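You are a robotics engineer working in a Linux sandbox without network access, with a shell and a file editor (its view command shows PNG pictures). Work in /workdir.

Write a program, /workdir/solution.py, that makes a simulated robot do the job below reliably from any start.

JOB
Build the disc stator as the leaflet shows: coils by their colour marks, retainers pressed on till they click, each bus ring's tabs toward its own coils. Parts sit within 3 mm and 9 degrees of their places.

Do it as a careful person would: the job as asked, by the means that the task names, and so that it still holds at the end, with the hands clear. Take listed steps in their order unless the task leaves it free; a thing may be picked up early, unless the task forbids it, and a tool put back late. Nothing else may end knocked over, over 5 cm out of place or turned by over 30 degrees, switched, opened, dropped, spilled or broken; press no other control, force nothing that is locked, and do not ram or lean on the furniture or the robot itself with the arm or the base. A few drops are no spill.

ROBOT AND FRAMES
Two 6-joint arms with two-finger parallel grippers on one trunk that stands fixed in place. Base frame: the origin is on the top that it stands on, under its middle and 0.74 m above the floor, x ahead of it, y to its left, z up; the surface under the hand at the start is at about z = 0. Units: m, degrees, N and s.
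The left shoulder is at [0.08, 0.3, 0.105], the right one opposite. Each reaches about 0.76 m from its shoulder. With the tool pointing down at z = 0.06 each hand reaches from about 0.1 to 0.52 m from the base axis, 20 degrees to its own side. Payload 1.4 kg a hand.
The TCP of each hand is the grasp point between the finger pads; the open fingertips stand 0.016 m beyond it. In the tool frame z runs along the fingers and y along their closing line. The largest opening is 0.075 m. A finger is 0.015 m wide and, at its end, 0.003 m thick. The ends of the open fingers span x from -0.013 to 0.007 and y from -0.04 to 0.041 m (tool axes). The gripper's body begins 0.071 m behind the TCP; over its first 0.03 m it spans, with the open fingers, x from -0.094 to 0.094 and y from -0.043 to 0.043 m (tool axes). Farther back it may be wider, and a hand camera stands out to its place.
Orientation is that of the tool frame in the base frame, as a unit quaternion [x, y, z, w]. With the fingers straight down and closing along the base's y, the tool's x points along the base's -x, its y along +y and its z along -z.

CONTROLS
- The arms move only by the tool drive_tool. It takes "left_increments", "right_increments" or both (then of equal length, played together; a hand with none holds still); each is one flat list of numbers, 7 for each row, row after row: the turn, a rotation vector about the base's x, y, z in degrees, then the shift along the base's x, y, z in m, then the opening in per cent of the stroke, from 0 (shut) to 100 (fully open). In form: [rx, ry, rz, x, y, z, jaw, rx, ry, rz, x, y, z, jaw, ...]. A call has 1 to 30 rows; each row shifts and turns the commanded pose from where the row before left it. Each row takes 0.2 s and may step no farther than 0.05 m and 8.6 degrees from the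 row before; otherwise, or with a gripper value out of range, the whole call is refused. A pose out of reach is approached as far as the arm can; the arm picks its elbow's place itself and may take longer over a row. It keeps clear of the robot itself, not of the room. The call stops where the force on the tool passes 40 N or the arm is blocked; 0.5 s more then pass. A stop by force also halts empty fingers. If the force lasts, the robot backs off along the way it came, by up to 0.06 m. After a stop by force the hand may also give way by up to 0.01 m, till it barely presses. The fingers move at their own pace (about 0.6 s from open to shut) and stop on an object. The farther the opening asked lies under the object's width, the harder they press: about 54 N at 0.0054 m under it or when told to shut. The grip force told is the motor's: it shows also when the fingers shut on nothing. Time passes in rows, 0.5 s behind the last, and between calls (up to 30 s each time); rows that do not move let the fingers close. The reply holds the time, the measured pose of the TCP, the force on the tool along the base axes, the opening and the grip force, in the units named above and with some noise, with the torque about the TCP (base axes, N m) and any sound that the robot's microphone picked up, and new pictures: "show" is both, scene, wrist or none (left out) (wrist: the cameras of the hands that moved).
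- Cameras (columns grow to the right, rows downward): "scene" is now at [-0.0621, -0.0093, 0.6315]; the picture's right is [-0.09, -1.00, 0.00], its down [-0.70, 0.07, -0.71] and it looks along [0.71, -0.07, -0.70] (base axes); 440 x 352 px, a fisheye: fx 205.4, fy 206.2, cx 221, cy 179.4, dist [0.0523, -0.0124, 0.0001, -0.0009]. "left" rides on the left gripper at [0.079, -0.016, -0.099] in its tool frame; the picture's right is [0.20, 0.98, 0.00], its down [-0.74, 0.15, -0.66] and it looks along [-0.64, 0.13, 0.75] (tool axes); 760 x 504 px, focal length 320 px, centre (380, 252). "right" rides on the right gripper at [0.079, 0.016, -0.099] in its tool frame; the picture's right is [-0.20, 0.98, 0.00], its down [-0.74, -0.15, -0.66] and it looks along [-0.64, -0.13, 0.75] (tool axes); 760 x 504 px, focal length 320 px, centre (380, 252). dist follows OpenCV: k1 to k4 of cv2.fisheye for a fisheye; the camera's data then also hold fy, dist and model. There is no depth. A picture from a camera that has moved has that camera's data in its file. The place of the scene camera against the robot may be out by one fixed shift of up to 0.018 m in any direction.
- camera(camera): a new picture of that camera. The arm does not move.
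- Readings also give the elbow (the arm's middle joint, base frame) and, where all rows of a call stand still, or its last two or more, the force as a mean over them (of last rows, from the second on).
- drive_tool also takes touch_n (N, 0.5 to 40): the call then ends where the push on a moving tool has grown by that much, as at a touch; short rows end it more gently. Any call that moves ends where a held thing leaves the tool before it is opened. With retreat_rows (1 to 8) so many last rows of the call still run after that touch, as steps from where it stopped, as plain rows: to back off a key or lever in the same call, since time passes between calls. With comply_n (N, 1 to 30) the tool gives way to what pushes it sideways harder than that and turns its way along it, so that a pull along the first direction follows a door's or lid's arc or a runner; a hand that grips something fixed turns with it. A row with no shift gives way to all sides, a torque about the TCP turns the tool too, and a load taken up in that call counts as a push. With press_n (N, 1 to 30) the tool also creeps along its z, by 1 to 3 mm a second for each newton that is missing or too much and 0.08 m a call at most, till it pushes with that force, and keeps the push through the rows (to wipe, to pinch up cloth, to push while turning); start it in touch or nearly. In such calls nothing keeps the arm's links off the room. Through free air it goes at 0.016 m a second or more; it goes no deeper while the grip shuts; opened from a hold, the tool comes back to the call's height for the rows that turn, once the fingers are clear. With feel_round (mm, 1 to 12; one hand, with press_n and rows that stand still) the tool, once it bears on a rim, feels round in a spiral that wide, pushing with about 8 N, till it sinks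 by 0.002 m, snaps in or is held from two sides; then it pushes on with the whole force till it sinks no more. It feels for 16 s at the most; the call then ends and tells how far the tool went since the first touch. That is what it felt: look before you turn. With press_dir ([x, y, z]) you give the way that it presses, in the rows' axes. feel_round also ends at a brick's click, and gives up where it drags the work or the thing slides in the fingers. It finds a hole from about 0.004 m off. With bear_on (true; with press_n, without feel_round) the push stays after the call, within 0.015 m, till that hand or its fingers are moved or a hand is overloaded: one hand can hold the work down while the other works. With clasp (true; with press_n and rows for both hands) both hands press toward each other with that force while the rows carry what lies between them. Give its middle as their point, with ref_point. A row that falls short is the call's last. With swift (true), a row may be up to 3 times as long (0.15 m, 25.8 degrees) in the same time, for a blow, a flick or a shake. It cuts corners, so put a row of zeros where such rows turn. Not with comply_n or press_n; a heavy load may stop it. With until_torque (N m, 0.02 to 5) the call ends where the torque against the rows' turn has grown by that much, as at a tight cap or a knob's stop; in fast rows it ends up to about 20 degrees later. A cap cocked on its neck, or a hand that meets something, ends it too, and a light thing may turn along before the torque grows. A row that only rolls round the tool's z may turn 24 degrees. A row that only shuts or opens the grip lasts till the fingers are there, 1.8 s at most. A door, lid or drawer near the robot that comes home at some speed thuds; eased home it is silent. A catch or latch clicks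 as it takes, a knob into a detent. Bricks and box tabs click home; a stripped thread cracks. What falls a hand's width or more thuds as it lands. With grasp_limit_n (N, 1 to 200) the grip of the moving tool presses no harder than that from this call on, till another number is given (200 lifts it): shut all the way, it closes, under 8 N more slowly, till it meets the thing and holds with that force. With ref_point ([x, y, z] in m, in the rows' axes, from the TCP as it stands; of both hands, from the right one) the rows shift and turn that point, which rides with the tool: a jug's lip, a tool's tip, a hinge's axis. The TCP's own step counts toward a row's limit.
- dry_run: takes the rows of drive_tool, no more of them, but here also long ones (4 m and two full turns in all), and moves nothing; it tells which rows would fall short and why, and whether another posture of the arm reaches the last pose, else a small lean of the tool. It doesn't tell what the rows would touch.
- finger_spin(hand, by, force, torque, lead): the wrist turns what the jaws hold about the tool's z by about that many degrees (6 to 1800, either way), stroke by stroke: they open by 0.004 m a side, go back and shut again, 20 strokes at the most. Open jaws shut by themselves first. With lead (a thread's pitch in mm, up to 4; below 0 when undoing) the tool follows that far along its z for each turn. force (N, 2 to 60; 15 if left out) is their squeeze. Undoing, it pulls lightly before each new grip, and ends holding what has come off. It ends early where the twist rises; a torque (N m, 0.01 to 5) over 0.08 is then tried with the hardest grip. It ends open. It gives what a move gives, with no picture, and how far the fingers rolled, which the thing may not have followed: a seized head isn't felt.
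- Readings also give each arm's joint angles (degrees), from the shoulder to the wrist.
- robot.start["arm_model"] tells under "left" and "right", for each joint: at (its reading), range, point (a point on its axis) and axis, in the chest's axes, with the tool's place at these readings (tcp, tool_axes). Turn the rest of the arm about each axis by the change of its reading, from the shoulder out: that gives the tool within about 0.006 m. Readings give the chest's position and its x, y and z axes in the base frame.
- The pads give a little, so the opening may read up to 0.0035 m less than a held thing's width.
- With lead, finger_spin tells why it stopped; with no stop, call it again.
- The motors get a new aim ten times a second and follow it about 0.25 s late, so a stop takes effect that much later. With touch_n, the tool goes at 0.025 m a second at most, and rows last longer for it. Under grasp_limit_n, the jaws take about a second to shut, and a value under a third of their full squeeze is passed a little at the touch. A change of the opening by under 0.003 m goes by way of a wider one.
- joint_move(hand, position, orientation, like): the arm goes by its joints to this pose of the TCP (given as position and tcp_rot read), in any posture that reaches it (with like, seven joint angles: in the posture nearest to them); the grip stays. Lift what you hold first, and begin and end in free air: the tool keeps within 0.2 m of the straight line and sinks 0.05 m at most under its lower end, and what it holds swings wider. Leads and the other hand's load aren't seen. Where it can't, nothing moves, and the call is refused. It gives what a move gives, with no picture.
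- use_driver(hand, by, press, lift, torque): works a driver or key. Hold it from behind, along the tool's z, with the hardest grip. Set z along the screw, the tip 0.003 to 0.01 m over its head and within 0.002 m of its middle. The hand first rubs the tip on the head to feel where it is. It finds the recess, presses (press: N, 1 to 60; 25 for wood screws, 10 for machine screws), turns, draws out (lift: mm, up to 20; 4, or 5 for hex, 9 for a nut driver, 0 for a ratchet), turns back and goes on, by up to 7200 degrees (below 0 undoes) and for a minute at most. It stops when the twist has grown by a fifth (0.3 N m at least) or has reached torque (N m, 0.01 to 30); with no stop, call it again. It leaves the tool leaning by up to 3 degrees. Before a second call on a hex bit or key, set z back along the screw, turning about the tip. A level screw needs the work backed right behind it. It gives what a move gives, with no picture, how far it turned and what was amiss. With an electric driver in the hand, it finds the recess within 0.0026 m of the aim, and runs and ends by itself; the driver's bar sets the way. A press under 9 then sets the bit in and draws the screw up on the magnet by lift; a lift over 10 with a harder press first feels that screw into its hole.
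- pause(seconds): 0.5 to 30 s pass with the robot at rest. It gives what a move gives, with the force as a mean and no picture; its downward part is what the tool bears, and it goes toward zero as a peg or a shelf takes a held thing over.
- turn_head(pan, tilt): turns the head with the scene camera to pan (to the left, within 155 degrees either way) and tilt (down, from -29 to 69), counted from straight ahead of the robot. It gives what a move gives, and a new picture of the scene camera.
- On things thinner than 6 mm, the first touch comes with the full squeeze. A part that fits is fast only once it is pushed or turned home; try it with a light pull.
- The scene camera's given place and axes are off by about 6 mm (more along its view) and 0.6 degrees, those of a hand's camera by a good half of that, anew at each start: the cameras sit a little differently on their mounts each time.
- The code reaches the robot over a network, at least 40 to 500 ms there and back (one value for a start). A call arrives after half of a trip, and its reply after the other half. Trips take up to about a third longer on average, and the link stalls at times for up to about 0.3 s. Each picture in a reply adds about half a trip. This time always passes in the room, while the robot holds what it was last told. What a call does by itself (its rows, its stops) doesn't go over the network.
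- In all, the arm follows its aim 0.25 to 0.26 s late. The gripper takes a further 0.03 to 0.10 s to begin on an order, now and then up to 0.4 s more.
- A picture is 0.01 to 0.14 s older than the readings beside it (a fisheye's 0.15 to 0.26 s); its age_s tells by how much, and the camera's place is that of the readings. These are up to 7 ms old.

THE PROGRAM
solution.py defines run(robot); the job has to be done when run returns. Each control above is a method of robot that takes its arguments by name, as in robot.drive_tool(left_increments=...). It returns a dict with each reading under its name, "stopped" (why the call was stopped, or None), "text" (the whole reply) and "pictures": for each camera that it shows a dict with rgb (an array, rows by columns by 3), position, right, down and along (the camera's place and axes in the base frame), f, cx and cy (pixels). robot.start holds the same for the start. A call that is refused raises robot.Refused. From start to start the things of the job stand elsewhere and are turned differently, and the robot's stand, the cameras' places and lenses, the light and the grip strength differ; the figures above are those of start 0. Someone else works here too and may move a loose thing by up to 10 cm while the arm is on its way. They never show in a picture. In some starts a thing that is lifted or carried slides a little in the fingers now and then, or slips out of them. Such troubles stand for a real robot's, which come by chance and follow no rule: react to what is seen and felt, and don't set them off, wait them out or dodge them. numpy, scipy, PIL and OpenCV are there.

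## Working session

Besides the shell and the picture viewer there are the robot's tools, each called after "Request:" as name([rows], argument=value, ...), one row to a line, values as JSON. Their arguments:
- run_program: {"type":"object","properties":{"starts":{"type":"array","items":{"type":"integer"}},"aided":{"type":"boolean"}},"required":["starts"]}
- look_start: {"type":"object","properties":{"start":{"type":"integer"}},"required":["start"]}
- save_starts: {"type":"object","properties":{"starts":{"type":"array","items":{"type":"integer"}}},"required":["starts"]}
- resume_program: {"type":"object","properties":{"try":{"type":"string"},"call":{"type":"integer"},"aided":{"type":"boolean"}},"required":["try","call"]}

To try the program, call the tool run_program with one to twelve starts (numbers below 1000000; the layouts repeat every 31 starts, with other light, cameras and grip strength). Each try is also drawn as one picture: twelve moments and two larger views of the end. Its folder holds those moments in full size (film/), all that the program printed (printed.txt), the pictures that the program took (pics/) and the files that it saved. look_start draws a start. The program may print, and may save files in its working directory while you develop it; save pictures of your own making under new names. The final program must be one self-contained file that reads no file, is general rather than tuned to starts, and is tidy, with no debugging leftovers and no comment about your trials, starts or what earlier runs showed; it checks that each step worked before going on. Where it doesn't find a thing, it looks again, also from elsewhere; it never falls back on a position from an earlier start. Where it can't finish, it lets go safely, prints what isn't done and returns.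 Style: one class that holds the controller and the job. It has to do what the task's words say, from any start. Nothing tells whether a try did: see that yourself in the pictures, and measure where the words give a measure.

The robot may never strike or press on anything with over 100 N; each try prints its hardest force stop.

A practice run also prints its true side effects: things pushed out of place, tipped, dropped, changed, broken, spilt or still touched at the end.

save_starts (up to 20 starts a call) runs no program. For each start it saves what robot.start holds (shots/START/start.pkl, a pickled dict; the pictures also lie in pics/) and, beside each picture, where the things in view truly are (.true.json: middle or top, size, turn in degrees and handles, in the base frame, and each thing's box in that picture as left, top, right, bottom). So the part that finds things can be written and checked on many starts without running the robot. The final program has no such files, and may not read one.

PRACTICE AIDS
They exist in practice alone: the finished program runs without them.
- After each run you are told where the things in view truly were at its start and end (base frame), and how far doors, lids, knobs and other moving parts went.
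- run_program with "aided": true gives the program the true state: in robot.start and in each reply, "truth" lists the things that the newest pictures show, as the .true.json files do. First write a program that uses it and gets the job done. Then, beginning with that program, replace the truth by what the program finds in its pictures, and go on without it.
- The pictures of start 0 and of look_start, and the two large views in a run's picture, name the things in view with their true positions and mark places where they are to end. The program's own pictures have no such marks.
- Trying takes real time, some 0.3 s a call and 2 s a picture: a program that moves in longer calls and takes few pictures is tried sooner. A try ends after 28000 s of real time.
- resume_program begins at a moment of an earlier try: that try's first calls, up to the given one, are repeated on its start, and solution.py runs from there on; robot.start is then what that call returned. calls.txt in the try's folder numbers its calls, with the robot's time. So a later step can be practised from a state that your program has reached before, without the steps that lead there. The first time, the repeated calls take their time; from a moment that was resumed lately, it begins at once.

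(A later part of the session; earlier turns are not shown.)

```bash
cd /workdir; for s in 106 108 110; do echo == $s; grep -B12 -A8 "held up" runs/031_start$s/dbg.txt | cut -c1-330; done; echo; grep -B14 -A14 "not made out" runs/031_start108/dbg.txt | cut -c1-250
```

```text
== 106
     #401 yoke [309.7 279.4   0.4  90.6   0. ] 0.84 484/1.00 49 ERR [-0.66 -0.68  8.46  0.    0.25  0.05]  cpu 0.1
  #403 held [ 0.06 -0.02 -0.05  0.01 -0.02 -0.  ] 0.93 63 w 0.0268 
     #403 yoke [309.7 279.6   0.4  90.6   0.1] 0.85 494/1.00 48 ERR [ 0.02 -0.57  9.27 -0.06 -0.03 -0.03]  cpu 0.1
  #404 {'touch_n': 6} F [-1.8, 0.5, -2.4] z 0.0532 w 0.0268 heard: snap | stopped in row 7 (left hand): TOUCH
  #407 CHECK 0.32 0.87 81 [-0.18 -0.08  0.32  0.01 -0.64  0.09] clicked
  #407 press home
    #410 {'touch_n': 8} F [-2.0, -0.3, -0.3] z 0.0649 w 0.0 stopped in row 8 (left hand): TOUCH
  #413 CHECK 0.08 0.85 79 [-0.1   0.01  0.08 -0.01 -0.48 -0.04] clicked
Fitted a retainer.
#418 t=555.9 choose left red bus ring [419.4 -60.6   9.7  41.    1.1] pitch 1 w 0.044 cost 3.5 cpu 0.5
  #421 {} F [-1.4, 0.2, -0.7] z 0.1121 w 0.0751 left hand out of reach, approached as far as the arm can: row 10 (row 10: joint 4 at its end (1 is at the shoulder); short by 0.019 m and 0.0 degrees)
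  #422 {} F [-2.3, 3.0, -1.7] z 0.1155 w 0.0751 left hand out of reach, approached as far as the arm can: row 6 (row 6: joint 4 at its end (1 is at the shoulder); short by 0.021 m and 0.0 degrees)
Planning afresh for a red bus ring: the arm was held up on its way.
#428 t=576.0 choose left red bus ring [419.4 -60.6   9.7  41.    1.1] pitch -1 w 0.044 cost 4.0 cpu 0.5
  #430 refind [429.1 -71.2  22.9  41.6   2.2] tool [ 418.5  -61.6   53.5 -111.8  179.4] cpu 0.2
  #433 refind [423.3 -66.6  13.2  41.6   1.5] tool [ 420.2  -63.5   37.1 -111.3  179.2] cpu 0.1
  #435 refind [421.4 -65.8  12.2  41.5   1.5] tool [ 422.6  -66.9   27.5 -111.4  178.8] cpu 0.1
  #438 held [-0.04 -0.02 -0.47 -0.13  0.28  0.65] 0.95 126 w 0.0426 
#438 insert left seat [  0.   0.  41. 180.   0.] held [  -1.    -0.5   15.3 -153.4  179.6]
  #440 held [-0.09 -0.12  0.2  -0.1   0.22 -0.02] 0.92 123 w 0.0426 
     #440 yoke [311.2 282.3   0.4  90.8   0.4] 0.92 668/0.99 120 ERR [-0.53 -6.16 40.39  0.4   1.06  0.15]  cpu 0.1
== 108
     #499 yoke [319.3  76.7  -0.2  89.9   0.5] 0.84 641/0.99 101 ERR [-2.14  0.53 21.51 -0.73  0.26 -0.27]  cpu 0.1
  #501 held [-0.01  0.04  0.04  0.06  0.05  0.01] 0.95 126 w 0.0426 
     #501 yoke [320.4  75.8  -0.1  89.7   0.5] 0.86 650/1.00 101 ERR [-1.53  1.17 25.55 -0.04  0.07 -0.26]  cpu 0.1
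  #503 held [-0.03  0.02  0.04  0.06  0.01  0.04] 0.95 127 w 0.0426 
     #503 yoke [320.9  75.6  -0.1  89.6   0.5] 0.84 626/1.00 94 ERR [ 0.25 -0.26 24.06  0.26 -0.09  0.23]  cpu 0.1
  #504 {'touch_n': 6} F [-1.6, -2.9, -0.7] z 0.0661 w 0.0426 stopped in row 12 (right hand): TOUCH
  #505 held [-0.06  0.07  0.11 -0.11 -0.06  0.37] 0.77 103 w 0.0426 
     #505 yoke [319.8  75.4  -0.8  89.7   0.3] 0.80 636/1.00 123 ERR [-0.46  0.74  1.66  0.3   0.    0.63]  cpu 0.1
  #508 CHECK 2.18 0.88 106 [ 0.61 -0.66  2.18 -0.02 -0.37 -0.3 ] 
Fitted a yellow bus ring.
#510 t=864.0 choose right blue bus ring [ 145.6 -215.3    4.2  111.6    0.8] pitch 12 w 0.044 cost 7.9 cpu 0.3
  #511 {} F [-0.6, -1.1, 0.3] z 0.0941 w 0.0746 stops so far: 1 | stopped in row 13 (right hand): the arm was blocked (arm near the robot's body); the commanded pose is now the measured one
Planning afresh for a blue bus ring: the arm was held up on its way.
#512 DRY  body; short by 0.018 m and 0.0 degrees; no clear posture reaches the last pose from here; it does with the tool turned by [-12.0, 10.0, 0.0] degrees about the base axes)
#514 DRY  body; short by 0.023 m and 0.0 degrees; no clear posture reaches the last pose from here; it does with the tool turned by [-6.0, 14.0, -3.0] degrees about the base axes)
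#515 DRY right hand would fall short: row 12, 13 (row 12: the arm would meet the robot's body; short by 0.025 m and 0.0 degrees; another posture of the arm reaches the last pose)
#516 DRY ody; short by 0.017 m and 0.0 degrees; no clear posture reaches the last pose from here; it does with the tool turned by [-21.0, 18.0, -12.0] degrees about the base axes)
#517 {} F [-0.3, 0.9, -1.1] z 0.1312 w 0.0746 stops so far: 1
#519 t=875.5 choose left blue bus ring [ 145.6 -215.3    4.2  111.6    0.8] pitch 24 w 0.044 cost 9.6 cpu 0.7
  #520 {} F [-0.5, -1.6, 0.6] z 0.0589 w 0.0753 stops so far: 1
  #521 refind [ 149.2 -214.6   11.1  111.8    0.9] tool [ 143.  -214.1   59.5  138.7  156.1] cpu 0.2
== 110
  #111 held [ 0.   -0.04  0.04 -0.04 -0.02  0.07] 0.95 76 w 0.0324 
     #111 yoke [272.5 130.9   0.1  89.9   0.4] 0.93 270/0.99 195 ERR [-1.47  1.89 24.85 -0.08  0.15  0.12]  cpu 0.0
  #113 held [ 0.02 -0.09  0.09  0.03  0.04 -0.26] 0.96 77 w 0.0324 
     #113 yoke [271.9 129.9   0.4  89.7   0.4] 0.94 273/0.99 197 ERR [-0.74  0.1  24.23 -0.08  0.09 -0.31]  cpu 0.0
  #114 {'touch_n': 6} F [-1.8, 0.3, 0.1] z 0.039 w 0.0324 stopped in row 12 (left hand): TOUCH
  #115 held [0.07 0.03 0.04 0.14 0.12 0.16] 0.95 76 w 0.0324 
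     #115 yoke [271.9 130.4   0.5  89.7   0.3] 0.92 259/1.00 194 ERR [-0.05 -0.55  0.02 -0.23  0.06 -0.23]  cpu 0.0
  #118 CHECK -0.22 0.94 91 [-0.15 -0.14 -0.22 -0.03  0.36 -0.2 ] 
Fitted a red coil.
#119 DRY  body; short by 0.017 m and 0.0 degrees; no clear posture reaches the last pose from here; it does with the tool turned by [-14.0, -6.0, 0.0] degrees about the base axes)
#120 t=167.8 choose left yellow coil [ 48.8 463.4  15.7 -62.8   1. ] pitch -0 w 0.033 cost 0.8 cpu 0.1
  #121 {} F [0.3, -0.9, -0.6] z 0.0892 w 0.0751 stops so far: 1 | stopped in row 20 (left hand): the arm was blocked (arm near the robot's body); the commanded pose is now the measured one
Planning afresh for a yellow coil: the arm was held up on its way.
#122 DRY left hand would fall short: row 15, 16 (row 15: the arm would meet the robot's body; short by 0.005 m and 0.0 degrees; no clear posture reaches the last pose from here)
#123 DRY left hand would fall short: row 5, 6, 7 (row 5: the arm would meet the robot's body; short by 0.01 m and 0.0 degrees; no clear posture reaches the last pose from here)
#124 DRY left hand would fall short: row 15, 16 (row 15: the arm would meet the robot's body; short by 0.006 m and 0.0 degrees; no clear posture reaches the last pose from here)
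#125 DRY left hand would fall short: row 7, 8, 9 (row 7: the arm would meet the robot's body; short by 0.012 m and 0.0 degrees; no clear posture reaches the last pose from here)
#126 DRY left hand would fall short: row 16 (row 16: the arm would meet the robot's body; short by 0.038 m and 0.0 degrees; no clear posture reaches the last pose from here)
#127 DRY left hand would fall short: row 7, 8, 9 (row 7: the arm would meet the robot's body; short by 0.004 m and 0.0 degrees; no clear posture reaches the last pose from here)
#129 DRY left hand would fall short: row 10, 11 (row 10: the arm would meet the robot's body; short by 0.023 m and 0.0 degrees; no clear posture reaches the last pose from here)
#130 DRY left hand would fall short: row 16 (row 16: the arm would meet the robot's body; short by 0.037 m and 0.0 degrees; no clear posture reaches the last pose from here)

  #526 {} F [-0.5, 0.1, -1.0] z 0.0686 w 0.0427 stops so far: 1
  #527 held [-1.07 -0.53  1.8   0.02 -0.01 -0.06] 0.85 115 w 0.0427 
#527 insert left seat [  0.   0.  57. -60.   0.] held [  3.3   1.6  15.9  27.  155.7]
  #528 {} F [-1.2, 0.0, 0.1] z 0.1003 w 0.0427 stops so far: 1
  #529 held [-0.01 -0.13 -0.05  0.08  0.2   0.16] 0.81 109 w 0.0427 
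     #529 yoke [320.7  78.6  -0.4  89.5   0.3] 0.74 562/0.98 56 ERR [-2.23 -0.92 28.74  1.08 -0.29  0.8 ]  cpu 0.1
  #530 {'touch_n': 12} F [0.0, -1.4, 0.5] z 0.0854 w 0.0427 stops so far: 1
  #531 held [-0.66 -0.41 -0.48 -0.26  0.33 -0.65] 0.69 92 w 0.0427 
     #531 yoke [320.8  79.   -0.4  89.6   0.3] 0.74 557/1.00 49 ERR [-0.78  0.1  13.53 -0.08  0.53 -0.79]  cpu 0.1
  #532 {'touch_n': 12} F [1.6, -0.6, 0.6] z 0.0892 w 0.0427 stops so far: 1
  #533 held [ 0.17  0.13  0.12  0.15 -0.04 -0.21] 0.71 95 w 0.0427 
     #533 yoke [320.2  78.5  -0.2  89.5   0.3] 0.74 560/1.00 47 ERR [-0.34 -0.2  17.11 -0.31  0.3  -0.62]  cpu 0.1
  #534 {'touch_n': 6} F [-1.6, 1.3, -0.6] z 0.0717 w 0.0427 stops so far: 1 | stopped in row 10 (left hand): TOUCH
  #535 held [0. 0. 0. 0. 0. 0.] 0.55 73 w 0.0427 NOT SEEN
Planning afresh for a blue bus ring: it is not made out in the fingers.
#535 insert left seat [  0.   0.  57. -60.   0.] held [  3.6   2.1  16.4  27.6 156.2]
  #536 {} F [0.1, -0.7, 0.2] z 0.0984 w 0.0427 stops so far: 1
  #537 held [ 0.07  0.05  0.06  0.01 -0.07  0.22] 0.81 109 w 0.0427 
     #537 yoke [320.5  78.7  -0.5  89.4   0.2] 0.75 573/1.00 49 ERR [-0.52 -0.06 26.69 -0.13 -0.21  0.12]  cpu 0.1
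  #538 {'touch_n': 12} F [0.8, 0.3, 0.4] z 0.0895 w 0.0427 stops so far: 1
  #539 held [ 0.57  0.41  0.43  0.18 -0.26  0.54] 0.74 100 w 0.0427 
     #539 yoke [320.7  79.2  -0.4  89.5   0.3] 0.75 565/1.00 47 ERR [ 0.52 -0.22 17.82  0.29 -0.38  0.66]  cpu 0.1
  #540 {'touch_n': 6} F [-0.9, 0.5, 0.0] z 0.0719 w 0.0427 stops so far: 1 | stopped in row 10 (left hand): TOUCH
  #541 held [0.08 0.11 0.1  0.44 0.4  1.46] 0.56 75 w 0.0427 
     #541 yoke [320.   78.6  -0.5  89.4   0.4] 0.74 554/1.00 76 ERR [0.49 0.08 0.65 0.86 0.22 2.28]  cpu 0.1
  #542 {} F [-0.6, 2.2, -0.1] z 0.0718 w 0.0495 stops so far: 1
  #543 {} F [1.3, 0.7, -0.5] z 0.095 w 0.0495 stops so far: 1
  #544 CHECK 0.36 0.81 104 [-0.42 -0.07  0.36 -0.45 -0.05  0.67] 
Fitted a blue bus ring.
```

Request:
run_program(starts=[112,113,114,115,116,117,118,119,120,121,122,123], aided=true)

```text
start 112: the program ran to its end; ended at 820 s after 561 calls; force stops 0; side effects: none; picture: runs/032_start112/film.png
truly, at the start (base frame, m): red coil middle [0.13, 0.185, 0.016], turned -83.0 degrees; yellow coil middle [0.274, 0.414, 0.016], turned 119.0 degrees; blue coil middle [0.163, 0.455, 0.016], turned 15.0 degrees; blue coil middle [0.26, 0.247, 0.016], turned 22.0 degrees; red coil middle [0.43, 0.281, 0.016], turned -154.0 degrees; yellow coil middle [0.396, 0.367, 0.016], turned -173.0 degrees; red bus ring middle [0.421, -0.268, 0.004], turned -74.0 degrees; yellow bus ring middle [0.357, -0.371, 0.004], turned -90.0 degrees; blue bus ring middle [0.267, -0.319, 0.004], turned -78.0 degrees; coil retainer middle [0.142, 0.011, 0.006], turned 147.0 degrees; coil retainer middle [0.201, -0.167, 0.006], turned -51.0 degrees; coil retainer middle [0.475, 0.003, 0.006], turned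 24.0 degrees; coil retainer middle [0.313, -0.128, 0.006], turned 40.0 degrees; coil retainer middle [0.479, -0.058, 0.006], turned -22.0 degrees; coil retainer middle [0.387, -0.094, 0.006], turned 36.0 degrees; stator yoke middle [0.32, 0.08, 0.034], turned -90.0 degrees
truly, at the end (base frame, m): red coil middle [0.321, 0.131, 0.026], turned 90.0 degrees; yellow coil middle [0.276, 0.106, 0.026], turned 150.0 degrees; blue coil middle [0.276, 0.054, 0.026], turned -150.0 degrees; blue coil middle [0.364, 0.105, 0.026], turned 30.0 degrees; red coil middle [0.321, 0.03, 0.026], turned -90.0 degrees; yellow coil middle [0.364, 0.054, 0.026], turned -30.0 degrees; red bus ring middle [0.32, 0.08, 0.041], turned 90.0 degrees; blue bus ring middle [0.32, 0.08, 0.057], turned 30.0 degrees; coil retainer middle [0.32, 0.131, 0.04], turned 146.0 degrees; coil retainer middle [0.276, 0.106, 0.04], turned -37.0 degrees; coil retainer middle [0.364, 0.055, 0.04], turned 140.0 degrees; coil retainer middle [0.276, 0.055, 0.04], turned 104.0 degrees; coil retainer middle [0.32, 0.029, 0.04], turned 81.0 degrees; stator yoke middle [0.32, 0.08, 0.034], turned -90.0 degrees
#69 Planning afresh for a red coil: it is no longer as it lay.
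#105 Planning afresh for a red coil: the arm was held up on its way.
#194 Planning afresh for a blue coil: it slipped out of the fingers.
#284 Planning afresh for a retainer: it slipped out of the fingers.
#335 Planning afresh for a retainer: it slipped out of the fingers.
#352 Planning afresh for a retainer: it slipped out of the fingers.
#502 Planning afresh for a red bus ring: it is not made out in the fingers.
#561 The stator is built.
#561 cpu 56 real 898

start 113: the program ran to its end; ended at 792 s after 545 calls; force stops 0; side effects: none; picture: runs/032_start113/film.png
truly, at the start (base frame, m): red coil middle [0.294, 0.319, 0.016], turned -110.0 degrees; blue coil middle [0.287, 0.585, 0.016], turned 83.0 degrees; blue coil middle [0.471, 0.311, 0.016], turned 166.0 degrees; red coil middle [0.391, 0.38, 0.016], turned -24.0 degrees; yellow coil middle [0.437, 0.461, 0.016], turned 87.0 degrees; red bus ring middle [0.495, -0.166, 0.004], turned -72.0 degrees; yellow bus ring middle [0.323, -0.307, 0.004], turned 167.0 degrees; blue bus ring middle [0.194, -0.22, 0.004], turned 6.0 degrees; coil retainer middle [0.163, -0.028, 0.006], turned -109.0 degrees; coil retainer middle [0.17, 0.057, 0.006], turned -112.0 degrees; coil retainer middle [0.319, 0.005, 0.006], turned -170.0 degrees; coil retainer middle [0.256, -0.029, 0.006], turned -157.0 degrees; coil retainer middle [0.38, -0.039, 0.006], turned 173.0 degrees; coil retainer middle [0.341, -0.131, 0.006], turned -88.0 degrees; stator yoke middle [0.32, 0.18, 0.034], turned -90.0 degrees; leaflet middle [0.64, 0.259, 0.133], turned -84.0 degrees
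truly, at the end (base frame, m): red coil middle [0.32, 0.129, 0.026], turned -90.0 degrees; yellow coil middle [0.276, 0.206, 0.026], turned 150.0 degrees; blue coil middle [0.364, 0.205, 0.026], turned 30.0 degrees; blue coil middle [0.276, 0.154, 0.026], turned -150.0 degrees; red coil middle [0.32, 0.231, 0.026], turned 90.0 degrees; yellow coil middle [0.365, 0.154, 0.026], turned -30.0 degrees; red bus ring middle [0.32, 0.18, 0.041], turned -90.0 degrees; yellow bus ring middle [0.32, 0.18, 0.049], turned -30.0 degrees; blue bus ring middle [0.32, 0.18, 0.057], turned -150.0 degrees; coil retainer middle [0.276, 0.206, 0.04], turned -46.0 degrees; coil retainer middle [0.32, 0.231, 0.04], turned 67.0 degrees; coil retainer middle [0.32, 0.129, 0.04], turned -162.0 degrees; coil retainer middle [0.276, 0.155, 0.04], turned -156.0 degrees; coil retainer middle [0.364, 0.155, 0.04], turned -66.0 degrees; coil retainer middle [0.364, 0.206, 0.04], turned 27.0 degrees; stator yoke middle [0.32, 0.18, 0.034], turned -90.0 degrees
#371 Planning afresh for a retainer: the hand cannot bring it onto that seat as it is held.
#545 The stator is built.
#545 cpu 51 real 862

start 114: the program ran to its end; ended at 675 s after 527 calls; force stops 0; side effects: none; picture: runs/032_start114/film.png
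truly, at the start (base frame, m): red coil middle [0.263, 0.229, 0.016], turned -78.0 degrees; blue coil middle [0.318, 0.416, 0.016], turned 84.0 degrees; blue coil middle [0.418, 0.237, 0.016], turned -4.0 degrees; red coil middle [0.255, 0.323, 0.016], turned 69.0 degrees; yellow coil middle [0.482, 0.47, 0.016], turned 151.0 degrees; red bus ring middle [0.366, -0.223, 0.004], turned -178.0 degrees; yellow bus ring middle [0.235, -0.347, 0.004], turned -25.0 degrees; blue bus ring middle [0.272, -0.179, 0.004], turned 45.0 degrees; coil retainer middle [0.123, 0.052, 0.006], turned -98.0 degrees; coil retainer middle [0.291, -0.045, 0.006], turned -163.0 degrees; coil retainer middle [0.268, -0.098, 0.006], turned -162.0 degrees; coil retainer middle [0.364, -0.058, 0.006], turned -146.0 degrees; coil retainer middle [0.427, -0.045, 0.006], turned -53.0 degrees; coil retainer middle [0.433, -0.132, 0.006], turned -157.0 degrees; stator yoke middle [0.32, 0.08, 0.034], turned -90.0 degrees; leaflet middle [0.596, 0.032, 0.133], turned -96.0 degrees
truly, at the end (base frame, m): red coil middle [0.321, 0.029, 0.026], turned -90.0 degrees; yellow coil middle [0.276, 0.106, 0.026], turned 150.0 degrees; blue coil middle [0.364, 0.105, 0.026], turned 30.0 degrees; blue coil middle [0.277, 0.054, 0.026], turned -150.0 degrees; red coil middle [0.32, 0.131, 0.026], turned 90.0 degrees; yellow coil middle [0.364, 0.054, 0.026], turned -30.0 degrees; red bus ring middle [0.32, 0.08, 0.041], turned -90.0 degrees; blue bus ring middle [0.32, 0.08, 0.057], turned 29.0 degrees; coil retainer middle [0.32, 0.131, 0.04], turned -128.0 degrees; coil retainer middle [0.276, 0.054, 0.04], turned -74.0 degrees; coil retainer middle [0.276, 0.105, 0.04], turned -107.0 degrees; coil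 retainer middle [0.32, 0.029, 0.04], turned -145.0 degrees; coil retainer middle [0.364, 0.105, 0.04], turned -58.0 degrees; coil retainer middle [0.364, 0.054, 0.04], turned 88.0 degrees; stator yoke middle [0.32, 0.08, 0.034], turned -90.0 degrees
#256 Planning afresh for a retainer: there is no room for the fingers.
#259 Planning afresh for a retainer: it is no longer as it lay.
#527 The stator is built.
#527 cpu 44 real 804

start 115: the program ran to its end; ended at 699 s after 480 calls; force stops 0; side effects: none; picture: runs/032_start115/film.png
truly, at the start (base frame, m): red coil middle [0.337, 0.234, 0.016], turned 0.0 degrees; yellow coil middle [0.211, 0.298, 0.016], turned -19.0 degrees; blue coil middle [0.332, 0.44, 0.016], turned -108.0 degrees; blue coil middle [0.428, 0.227, 0.016], turned -13.0 degrees; red coil middle [0.477, 0.389, 0.016], turned -130.0 degrees; yellow coil middle [0.378, 0.32, 0.016], turned 135.0 degrees; red bus ring middle [0.587, -0.208, 0.004], turned 112.0 degrees; yellow bus ring middle [0.412, -0.351, 0.004], turned -8.0 degrees; blue bus ring middle [0.288, -0.174, 0.004], turned -96.0 degrees; coil retainer middle [0.19, -0.004, 0.006], turned 25.0 degrees; coil retainer middle [0.082, -0.093, 0.006], turned 105.0 degrees; coil retainer middle [0.246, -0.045, 0.006], turned -158.0 degrees; coil retainer middle [0.379, -0.077, 0.006], turned 167.0 degrees; coil retainer middle [0.464, -0.118, 0.006], turned 164.0 degrees; coil retainer middle [0.37, -0.227, 0.006], turned -167.0 degrees; stator yoke middle [0.32, 0.08, 0.034], turned -90.0 degrees
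truly, at the end (base frame, m): red coil middle [0.321, 0.13, 0.026], turned 90.0 degrees; yellow coil middle [0.277, 0.106, 0.026], turned 150.0 degrees; blue coil middle [0.276, 0.054, 0.026], turned -150.0 degrees; blue coil middle [0.364, 0.105, 0.026], turned 30.0 degrees; red coil middle [0.321, 0.029, 0.026], turned -90.0 degrees; yellow coil middle [0.364, 0.054, 0.026], turned -30.0 degrees; red bus ring middle [0.32, 0.08, 0.041], turned -90.0 degrees; blue bus ring middle [0.32, 0.08, 0.057], turned -150.0 degrees; coil retainer middle [0.32, 0.131, 0.04], turned -170.0 degrees; coil retainer middle [0.32, 0.029, 0.04], turned -8.0 degrees; coil retainer middle [0.276, 0.105, 0.04], turned -96.0 degrees; coil retainer middle [0.276, 0.054, 0.04], turned 136.0 degrees; coil retainer middle [0.364, 0.105, 0.04], turned -150.0 degrees; coil retainer middle [0.364, 0.054, 0.04], turned -90.0 degrees; stator yoke middle [0.32, 0.08, 0.034], turned -90.0 degrees
#74 Planning afresh for a red coil: it is no longer as it lay.
#480 The stator is built.
#480 cpu 49 real 774

start 116: the program ran to its end; ended at 931 s after 557 calls; force stops 0; side effects: none; picture: runs/032_start116/film.png
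truly, at the start (base frame, m): red coil middle [0.258, 0.32, 0.016], turned 166.0 degrees; yellow coil middle [0.295, 0.453, 0.016], turned 130.0 degrees; blue coil middle [0.298, 0.615, 0.016], turned 47.0 degrees; blue coil middle [0.349, 0.357, 0.016], turned -145.0 degrees; red coil middle [0.438, 0.431, 0.016], turned 38.0 degrees; yellow coil middle [0.477, 0.525, 0.016], turned -44.0 degrees; red bus ring middle [0.405, -0.131, 0.004], turned -28.0 degrees; yellow bus ring middle [0.33, -0.262, 0.004], turned 37.0 degrees; blue bus ring middle [0.132, -0.093, 0.004], turned -155.0 degrees; coil retainer middle [0.157, 0.048, 0.006], turned 75.0 degrees; coil retainer middle [0.205, -0.031, 0.006], turned -155.0 degrees; coil retainer middle [0.278, 0.007, 0.006], turned -45.0 degrees; coil retainer middle [0.26, -0.084, 0.006], turned -172.0 degrees; coil retainer middle [0.347, 0.043, 0.006], turned -4.0 degrees; coil retainer middle [0.429, -0.05, 0.006], turned 92.0 degrees; stator yoke middle [0.27, 0.18, 0.034], turned -90.0 degrees
truly, at the end (base frame, m): red coil middle [0.27, 0.231, 0.026], turned 90.0 degrees; yellow coil middle [0.225, 0.206, 0.026], turned 150.0 degrees; blue coil middle [0.226, 0.154, 0.026], turned -150.0 degrees; blue coil middle [0.314, 0.205, 0.026], turned 30.0 degrees; red coil middle [0.27, 0.129, 0.026], turned -90.0 degrees; yellow coil middle [0.315, 0.154, 0.026], turned -30.0 degrees; red bus ring middle [0.27, 0.18, 0.041], turned 90.0 degrees; yellow bus ring middle [0.27, 0.18, 0.049], turned 151.0 degrees; blue bus ring middle [0.27, 0.18, 0.057], turned -150.0 degrees; coil retainer middle [0.314, 0.205, 0.04], turned 96.0 degrees; coil retainer middle [0.226, 0.205, 0.04], turned -90.0 degrees; coil retainer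 middle [0.27, 0.231, 0.04], turned 145.0 degrees; coil retainer middle [0.27, 0.129, 0.04], turned 63.0 degrees; coil retainer middle [0.226, 0.154, 0.04], turned -55.0 degrees; coil retainer middle [0.314, 0.154, 0.04], turned 137.0 degrees; stator yoke middle [0.27, 0.18, 0.034], turned -90.0 degrees
#76 Planning afresh for a red coil: it slipped out of the fingers.
#227 Planning afresh for a retainer: it is no longer as it lay.
#409 Planning afresh for a retainer: it has shifted in the fingers.
#427 Planning afresh for a retainer: it slipped out of the fingers.
#557 The stator is built.
#557 cpu 58 real 986

start 117: the program ran to its end; ended at 839 s after 553 calls; force stops 0; side effects: none; picture: runs/032_start117/film.png
truly, at the start (base frame, m): red coil middle [0.32, 0.389, 0.016], turned 15.0 degrees; blue coil middle [0.219, 0.586, 0.016], turned 53.0 degrees; blue coil middle [0.396, 0.291, 0.016], turned 22.0 degrees; red coil middle [0.324, 0.47, 0.016], turned -144.0 degrees; red bus ring middle [0.391, -0.196, 0.004], turned -74.0 degrees; yellow bus ring middle [0.35, -0.375, 0.004], turned -19.0 degrees; blue bus ring middle [0.178, -0.206, 0.004], turned -124.0 degrees; coil retainer middle [0.18, 0.014, 0.006], turned 90.0 degrees; coil retainer middle [0.223, -0.053, 0.006], turned 155.0 degrees; coil retainer middle [0.413, 0.004, 0.006], turned 120.0 degrees; coil retainer middle [0.318, -0.091, 0.006], turned 157.0 degrees; coil retainer middle [0.486, 0.006, 0.006], turned 4.0 degrees; coil retainer middle [0.313, -0.014, 0.006], turned 171.0 degrees; stator yoke middle [0.32, 0.13, 0.034], turned -90.0 degrees; leaflet middle [0.633, 0.078, 0.133], turned -95.0 degrees
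truly, at the end (base frame, m): red coil middle [0.32, 0.181, 0.026], turned 90.0 degrees; yellow coil middle [0.277, 0.156, 0.026], turned 150.0 degrees; blue coil middle [0.364, 0.155, 0.026], turned 30.0 degrees; blue coil middle [0.276, 0.104, 0.026], turned -151.0 degrees; red coil middle [0.321, 0.079, 0.026], turned -90.0 degrees; yellow coil middle [0.364, 0.105, 0.026], turned -30.0 degrees; red bus ring middle [0.32, 0.13, 0.041], turned 89.0 degrees; yellow bus ring middle [0.32, 0.13, 0.049], turned 150.0 degrees; blue bus ring middle [0.32, 0.13, 0.057], turned 30.0 degrees; coil retainer middle [0.32, 0.181, 0.04], turned 75.0 degrees; coil retainer middle [0.276, 0.156, 0.04], turned -141.0 degrees; coil retainer middle [0.32, 0.079, 0.04], turned 160.0 degrees; coil retainer middle [0.364, 0.105, 0.04], turned -84.0 degrees; coil retainer middle [0.364, 0.156, 0.04], turned 31.0 degrees; coil retainer middle [0.276, 0.105, 0.04], turned 111.0 degrees; stator yoke middle [0.32, 0.13, 0.034], turned -90.0 degrees
#360 Planning afresh for a retainer: it is no longer as it lay.
#458 Planning afresh for a yellow bus ring: it does not line up with its seat.
#483 Planning afresh for a yellow bus ring: it does not line up with its seat.
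#553 The stator is built.
#553 cpu 47 real 899

start 118: the program ran to its end; ended at 869 s after 591 calls; force stops 0; side effects: none; picture: runs/032_start118/film.png
truly, at the start (base frame, m): red coil middle [0.306, 0.235, 0.016], turned 94.0 degrees; yellow coil middle [0.337, 0.417, 0.016], turned -47.0 degrees; blue coil middle [0.403, 0.581, 0.016], turned -103.0 degrees; blue coil middle [0.351, 0.328, 0.016], turned -67.0 degrees; red coil middle [0.444, 0.397, 0.016], turned -89.0 degrees; yellow coil middle [0.507, 0.506, 0.016], turned 37.0 degrees; red bus ring middle [0.432, -0.284, 0.004], turned -94.0 degrees; yellow bus ring middle [0.228, -0.34, 0.004], turned 93.0 degrees; blue bus ring middle [0.331, -0.255, 0.004], turned -82.0 degrees; coil retainer middle [0.108, -0.031, 0.006], turned 123.0 degrees; coil retainer middle [0.127, -0.114, 0.006], turned -154.0 degrees; coil retainer middle [0.323, -0.059, 0.006], turned 161.0 degrees; coil retainer middle [0.267, -0.166, 0.006], turned -168.0 degrees; coil retainer middle [0.329, -0.113, 0.006], turned -136.0 degrees; coil retainer middle [0.437, -0.15, 0.006], turned -21.0 degrees; stator yoke middle [0.32, 0.08, 0.034], turned -90.0 degrees
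truly, at the end (base frame, m): red coil middle [0.32, 0.131, 0.026], turned 90.0 degrees; yellow coil middle [0.276, 0.106, 0.026], turned 150.0 degrees; blue coil middle [0.364, 0.105, 0.026], turned 30.0 degrees; blue coil middle [0.276, 0.054, 0.026], turned -150.0 degrees; red coil middle [0.32, 0.029, 0.026], turned -90.0 degrees; yellow coil middle [0.364, 0.054, 0.026], turned -30.0 degrees; red bus ring middle [0.32, 0.08, 0.041], turned -90.0 degrees; blue bus ring middle [0.32, 0.08, 0.057], turned 30.0 degrees; coil retainer middle [0.364, 0.106, 0.04], turned -115.0 degrees; coil retainer middle [0.32, 0.131, 0.04], turned -66.0 degrees; coil retainer middle [0.32, 0.029, 0.04], turned -18.0 degrees; coil retainer middle [0.276, 0.106, 0.04], turned 66.0 degrees; coil retainer middle [0.276, 0.055, 0.04], turned -147.0 degrees; coil retainer middle [0.364, 0.055, 0.04], turned -138.0 degrees; stator yoke middle [0.32, 0.08, 0.034], turned -90.0 degrees
#376 Planning afresh for a retainer: the hand cannot bring it onto that seat as it is held.
#511 Planning afresh for a red bus ring: the hand cannot bring it onto that seat as it is held.
#591 The stator is built.
#591 cpu 73 real 997

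start 119: the program ran to its end; ended at 835 s after 495 calls; force stops 0; side effects: none; picture: runs/032_start119/film.png
truly, at the start (base frame, m): red coil middle [0.248, 0.28, 0.016], turned -44.0 degrees; yellow coil middle [0.365, 0.278, 0.016], turned -47.0 degrees; blue coil middle [0.364, 0.368, 0.016], turned 122.0 degrees; blue coil middle [0.469, 0.14, 0.016], turned 117.0 degrees; red coil middle [0.56, 0.385, 0.016], turned 21.0 degrees; yellow coil middle [0.538, 0.474, 0.016], turned 74.0 degrees; red bus ring middle [0.374, -0.228, 0.004], turned -166.0 degrees; yellow bus ring middle [0.368, -0.35, 0.004], turned -19.0 degrees; blue bus ring middle [0.184, -0.082, 0.004], turned -93.0 degrees; coil retainer middle [0.181, 0.023, 0.006], turned -148.0 degrees; coil retainer middle [0.26, -0.079, 0.006], turned 171.0 degrees; coil retainer middle [0.486, -0.025, 0.006], turned 7.0 degrees; coil retainer middle [0.337, -0.115, 0.006], turned -178.0 degrees; coil retainer middle [0.389, -0.075, 0.006], turned 41.0 degrees; coil retainer middle [0.463, -0.105, 0.006], turned 172.0 degrees; stator yoke middle [0.32, 0.08, 0.034], turned -90.0 degrees
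truly, at the end (base frame, m): red coil middle [0.321, 0.029, 0.026], turned -90.0 degrees; yellow coil middle [0.275, 0.105, 0.026], turned 149.0 degrees; blue coil middle [0.364, 0.105, 0.026], turned 30.0 degrees; blue coil middle [0.276, 0.054, 0.026], turned -150.0 degrees; red coil middle [0.32, 0.131, 0.026], turned 90.0 degrees; yellow coil middle [0.364, 0.054, 0.026], turned -30.0 degrees; red bus ring middle [0.32, 0.08, 0.041], turned -90.0 degrees; yellow bus ring middle [0.32, 0.08, 0.049], turned -30.0 degrees; blue bus ring middle [0.32, 0.08, 0.057], turned 30.0 degrees; coil retainer middle [0.32, 0.131, 0.04], turned -149.0 degrees; coil retainer middle [0.276, 0.106, 0.04], turned 113.0 degrees; coil retainer middle [0.364, 0.106, 0.04], turned 34.0 degrees; coil retainer middle [0.276, 0.055, 0.04], turned -90.0 degrees; coil retainer middle [0.364, 0.055, 0.04], turned 88.0 degrees; coil retainer middle [0.32, 0.029, 0.04], turned -112.0 degrees; stator yoke middle [0.32, 0.08, 0.034], turned -90.0 degrees
#74 Planning afresh for a red coil: it is no longer as it lay.
#495 The stator is built.
#495 cpu 45 real 850

start 120: the program ran to its end; ended at 620 s after 470 calls; force stops 0; side effects: none; picture: runs/032_start120/film.png
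truly, at the start (base frame, m): red coil middle [0.165, 0.202, 0.016], turned -44.0 degrees; yellow coil middle [0.293, 0.291, 0.016], turned -94.0 degrees; blue coil middle [0.188, 0.501, 0.016], turned 169.0 degrees; blue coil middle [0.409, 0.217, 0.016], turned 79.0 degrees; red coil middle [0.343, 0.382, 0.016], turned -76.0 degrees; yellow coil middle [0.421, 0.372, 0.016], turned 139.0 degrees; red bus ring middle [0.333, -0.233, 0.004], turned 10.0 degrees; yellow bus ring middle [0.263, -0.383, 0.004], turned -166.0 degrees; blue bus ring middle [0.185, -0.233, 0.004], turned -86.0 degrees; coil retainer middle [0.181, 0.039, 0.006], turned -51.0 degrees; coil retainer middle [0.19, -0.097, 0.006], turned 136.0 degrees; coil retainer middle [0.345, -0.067, 0.006], turned -110.0 degrees; coil retainer middle [0.248, -0.077, 0.006], turned 10.0 degrees; coil retainer middle [0.436, -0.087, 0.006], turned 92.0 degrees; coil retainer middle [0.327, -0.135, 0.006], turned -98.0 degrees; leaflet middle [0.618, 0.19, 0.133], turned -102.0 degrees
truly, at the end (base frame, m): red coil middle [0.321, 0.131, 0.026], turned 91.0 degrees; yellow coil middle [0.276, 0.105, 0.026], turned 150.0 degrees; blue coil middle [0.364, 0.105, 0.026], turned 30.0 degrees; blue coil middle [0.276, 0.054, 0.026], turned -150.0 degrees; red coil middle [0.321, 0.029, 0.026], turned -90.0 degrees; yellow coil middle [0.365, 0.054, 0.026], turned -30.0 degrees; red bus ring middle [0.32, 0.08, 0.041], turned 90.0 degrees; yellow bus ring middle [0.32, 0.08, 0.049], turned 150.0 degrees; blue bus ring middle [0.32, 0.08, 0.057], turned 30.0 degrees; coil retainer middle [0.32, 0.131, 0.04], turned -47.0 degrees; coil retainer middle [0.276, 0.106, 0.04], turned 99.0 degrees; coil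 retainer middle [0.364, 0.055, 0.04], turned -174.0 degrees; coil retainer middle [0.276, 0.055, 0.04], turned 91.0 degrees; coil retainer middle [0.364, 0.106, 0.04], turned 158.0 degrees; coil retainer middle [0.32, 0.029, 0.04], turned 44.0 degrees; stator yoke middle [0.32, 0.08, 0.034], turned -90.0 degrees
#470 The stator is built.
#470 cpu 35 real 715

start 121: the program ran to its end; ended at 749 s after 541 calls; force stops 0; side effects: none; picture: runs/032_start121/film.png
truly, at the start (base frame, m): red coil middle [0.283, 0.224, 0.016], turned -136.0 degrees; yellow coil middle [0.259, 0.354, 0.016], turned 126.0 degrees; blue coil middle [0.359, 0.515, 0.016], turned -156.0 degrees; blue coil middle [0.346, 0.301, 0.016], turned 108.0 degrees; red coil middle [0.485, 0.341, 0.016], turned 107.0 degrees; yellow coil middle [0.558, 0.354, 0.016], turned -176.0 degrees; red bus ring middle [0.391, -0.244, 0.004], turned -81.0 degrees; yellow bus ring middle [0.214, -0.314, 0.004], turned 104.0 degrees; blue bus ring middle [0.184, -0.176, 0.004], turned -62.0 degrees; coil retainer middle [0.154, -0.002, 0.006], turned 26.0 degrees; coil retainer middle [0.379, -0.109, 0.006], turned -176.0 degrees; coil retainer middle [0.287, -0.08, 0.006], turned -166.0 degrees; coil retainer middle [0.46, -0.085, 0.006], turned -60.0 degrees; coil retainer middle [0.453, -0.15, 0.006], turned -89.0 degrees; stator yoke middle [0.32, 0.08, 0.034], turned -90.0 degrees; leaflet middle [0.628, 0.015, 0.133], turned -96.0 degrees
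truly, at the end (base frame, m): red coil middle [0.321, 0.029, 0.026], turned -90.0 degrees; yellow coil middle [0.276, 0.106, 0.026], turned 150.0 degrees; blue coil middle [0.277, 0.054, 0.026], turned -150.0 degrees; blue coil middle [0.364, 0.105, 0.026], turned 30.0 degrees; red coil middle [0.32, 0.132, 0.026], turned 90.0 degrees; yellow coil middle [0.365, 0.054, 0.026], turned -30.0 degrees; red bus ring middle [0.32, 0.08, 0.041], turned 90.0 degrees; yellow bus ring middle [0.32, 0.08, 0.049], turned -30.0 degrees; blue bus ring middle [0.32, 0.08, 0.057], turned 30.0 degrees; coil retainer middle [0.32, 0.131, 0.04], turned 13.0 degrees; coil retainer middle [0.364, 0.055, 0.04], turned 80.0 degrees; coil retainer middle [0.276, 0.106, 0.04], turned -47.0 degrees; coil retainer middle [0.276, 0.055, 0.04], turned -24.0 degrees; coil retainer middle [0.32, 0.029, 0.04], turned 21.0 degrees; coil retainer middle [0.364, 0.106, 0.04], turned -16.0 degrees; stator yoke middle [0.32, 0.08, 0.034], turned -90.0 degrees
#125 Planning afresh for a yellow coil: it slipped out of the fingers.
#179 Planning afresh for a yellow coil: it slipped out of the fingers.
#390 Planning afresh for a retainer: the hand cannot bring it onto that seat as it is held.
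#541 The stator is built.
#541 cpu 54 real 841

start 122: the program ran to its end; ended at 719 s after 522 calls; force stops 0; side effects: none; picture: runs/032_start122/film.png
truly, at the start (base frame, m): red coil middle [0.297, 0.247, 0.016], turned -6.0 degrees; yellow coil middle [0.201, 0.312, 0.016], turned -134.0 degrees; blue coil middle [0.153, 0.458, 0.016], turned -22.0 degrees; blue coil middle [0.411, 0.146, 0.016], turned -24.0 degrees; red coil middle [0.523, 0.255, 0.016], turned 43.0 degrees; yellow coil middle [0.421, 0.518, 0.016], turned -146.0 degrees; red bus ring middle [0.442, -0.299, 0.004], turned -52.0 degrees; yellow bus ring middle [0.31, -0.386, 0.004], turned 146.0 degrees; blue bus ring middle [0.176, -0.283, 0.004], turned 109.0 degrees; coil retainer middle [0.235, -0.125, 0.006], turned 68.0 degrees; coil retainer middle [0.157, -0.102, 0.006], turned -129.0 degrees; coil retainer middle [0.171, -0.045, 0.006], turned -150.0 degrees; coil retainer middle [0.335, -0.215, 0.006], turned 103.0 degrees; coil retainer middle [0.359, -0.086, 0.006], turned -153.0 degrees; coil retainer middle [0.402, -0.024, 0.006], turned 146.0 degrees; stator yoke middle [0.27, 0.08, 0.034], turned -90.0 degrees
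truly, at the end (base frame, m): red coil middle [0.271, 0.131, 0.026], turned 90.0 degrees; yellow coil middle [0.226, 0.105, 0.026], turned 150.0 degrees; blue coil middle [0.226, 0.054, 0.026], turned -150.0 degrees; blue coil middle [0.315, 0.106, 0.026], turned 30.0 degrees; red coil middle [0.27, 0.029, 0.026], turned -90.0 degrees; yellow coil middle [0.314, 0.054, 0.026], turned -30.0 degrees; red bus ring middle [0.27, 0.08, 0.041], turned 90.0 degrees; yellow bus ring middle [0.27, 0.08, 0.049], turned 150.0 degrees; blue bus ring middle [0.27, 0.08, 0.057], turned -150.0 degrees; coil retainer middle [0.226, 0.055, 0.04], turned 13.0 degrees; coil retainer middle [0.226, 0.106, 0.04], turned -138.0 degrees; coil retainer middle [0.27, 0.131, 0.04], turned -150.0 degrees; coil retainer middle [0.27, 0.029, 0.04], turned -87.0 degrees; coil retainer middle [0.314, 0.055, 0.04], turned 131.0 degrees; coil retainer middle [0.314, 0.106, 0.04], turned -49.0 degrees; stator yoke middle [0.27, 0.08, 0.034], turned -90.0 degrees
#522 The stator is built.
#522 cpu 38 real 806

start 123: the program ran to its end; ended at 709 s after 545 calls; force stops 0; side effects: none; picture: runs/032_start123/film.png
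truly, at the start (base frame, m): red coil middle [0.287, 0.258, 0.016], turned 85.0 degrees; yellow coil middle [0.234, 0.351, 0.016], turned 5.0 degrees; blue coil middle [0.287, 0.532, 0.016], turned 105.0 degrees; blue coil middle [0.493, 0.147, 0.016], turned 137.0 degrees; red coil middle [0.463, 0.284, 0.016], turned -170.0 degrees; yellow coil middle [0.5, 0.459, 0.016], turned 173.0 degrees; red bus ring middle [0.37, -0.254, 0.004], turned 79.0 degrees; yellow bus ring middle [0.229, -0.361, 0.004], turned -33.0 degrees; blue bus ring middle [0.202, -0.129, 0.004], turned 78.0 degrees; coil retainer middle [0.218, -0.049, 0.006], turned -122.0 degrees; coil retainer middle [0.294, -0.106, 0.006], turned 175.0 degrees; coil retainer middle [0.348, -0.055, 0.006], turned 46.0 degrees; coil retainer middle [0.415, -0.104, 0.006], turned 168.0 degrees; coil retainer middle [0.501, -0.007, 0.006], turned 79.0 degrees; coil retainer middle [0.447, -0.055, 0.006], turned -21.0 degrees; stator yoke middle [0.32, 0.08, 0.034], turned -90.0 degrees
truly, at the end (base frame, m): red coil middle [0.32, 0.132, 0.026], turned 90.0 degrees; yellow coil middle [0.277, 0.106, 0.026], turned 150.0 degrees; blue coil middle [0.365, 0.105, 0.026], turned 30.0 degrees; blue coil middle [0.276, 0.054, 0.026], turned -150.0 degrees; red coil middle [0.321, 0.029, 0.026], turned -90.0 degrees; yellow coil middle [0.365, 0.054, 0.026], turned -30.0 degrees; red bus ring middle [0.32, 0.08, 0.041], turned 90.0 degrees; yellow bus ring middle [0.32, 0.08, 0.049], turned -30.0 degrees; blue bus ring middle [0.32, 0.08, 0.057], turned -150.0 degrees; coil retainer middle [0.32, 0.131, 0.04], turned -114.0 degrees; coil retainer middle [0.276, 0.055, 0.04], turned -97.0 degrees; coil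 retainer middle [0.276, 0.106, 0.04], turned 161.0 degrees; coil retainer middle [0.364, 0.054, 0.04], turned -147.0 degrees; coil retainer middle [0.32, 0.029, 0.04], turned 10.0 degrees; coil retainer middle [0.364, 0.105, 0.04], turned 24.0 degrees; stator yoke middle [0.32, 0.08, 0.034], turned -90.0 degrees
#82 Planning afresh for a red coil: it slipped out of the fingers.
#115 Planning afresh for a red coil: it slipped out of the fingers.
#483 Planning afresh for a yellow bus ring: it slipped out of the fingers.
#545 The stator is built.
#545 cpu 56 real 836
```

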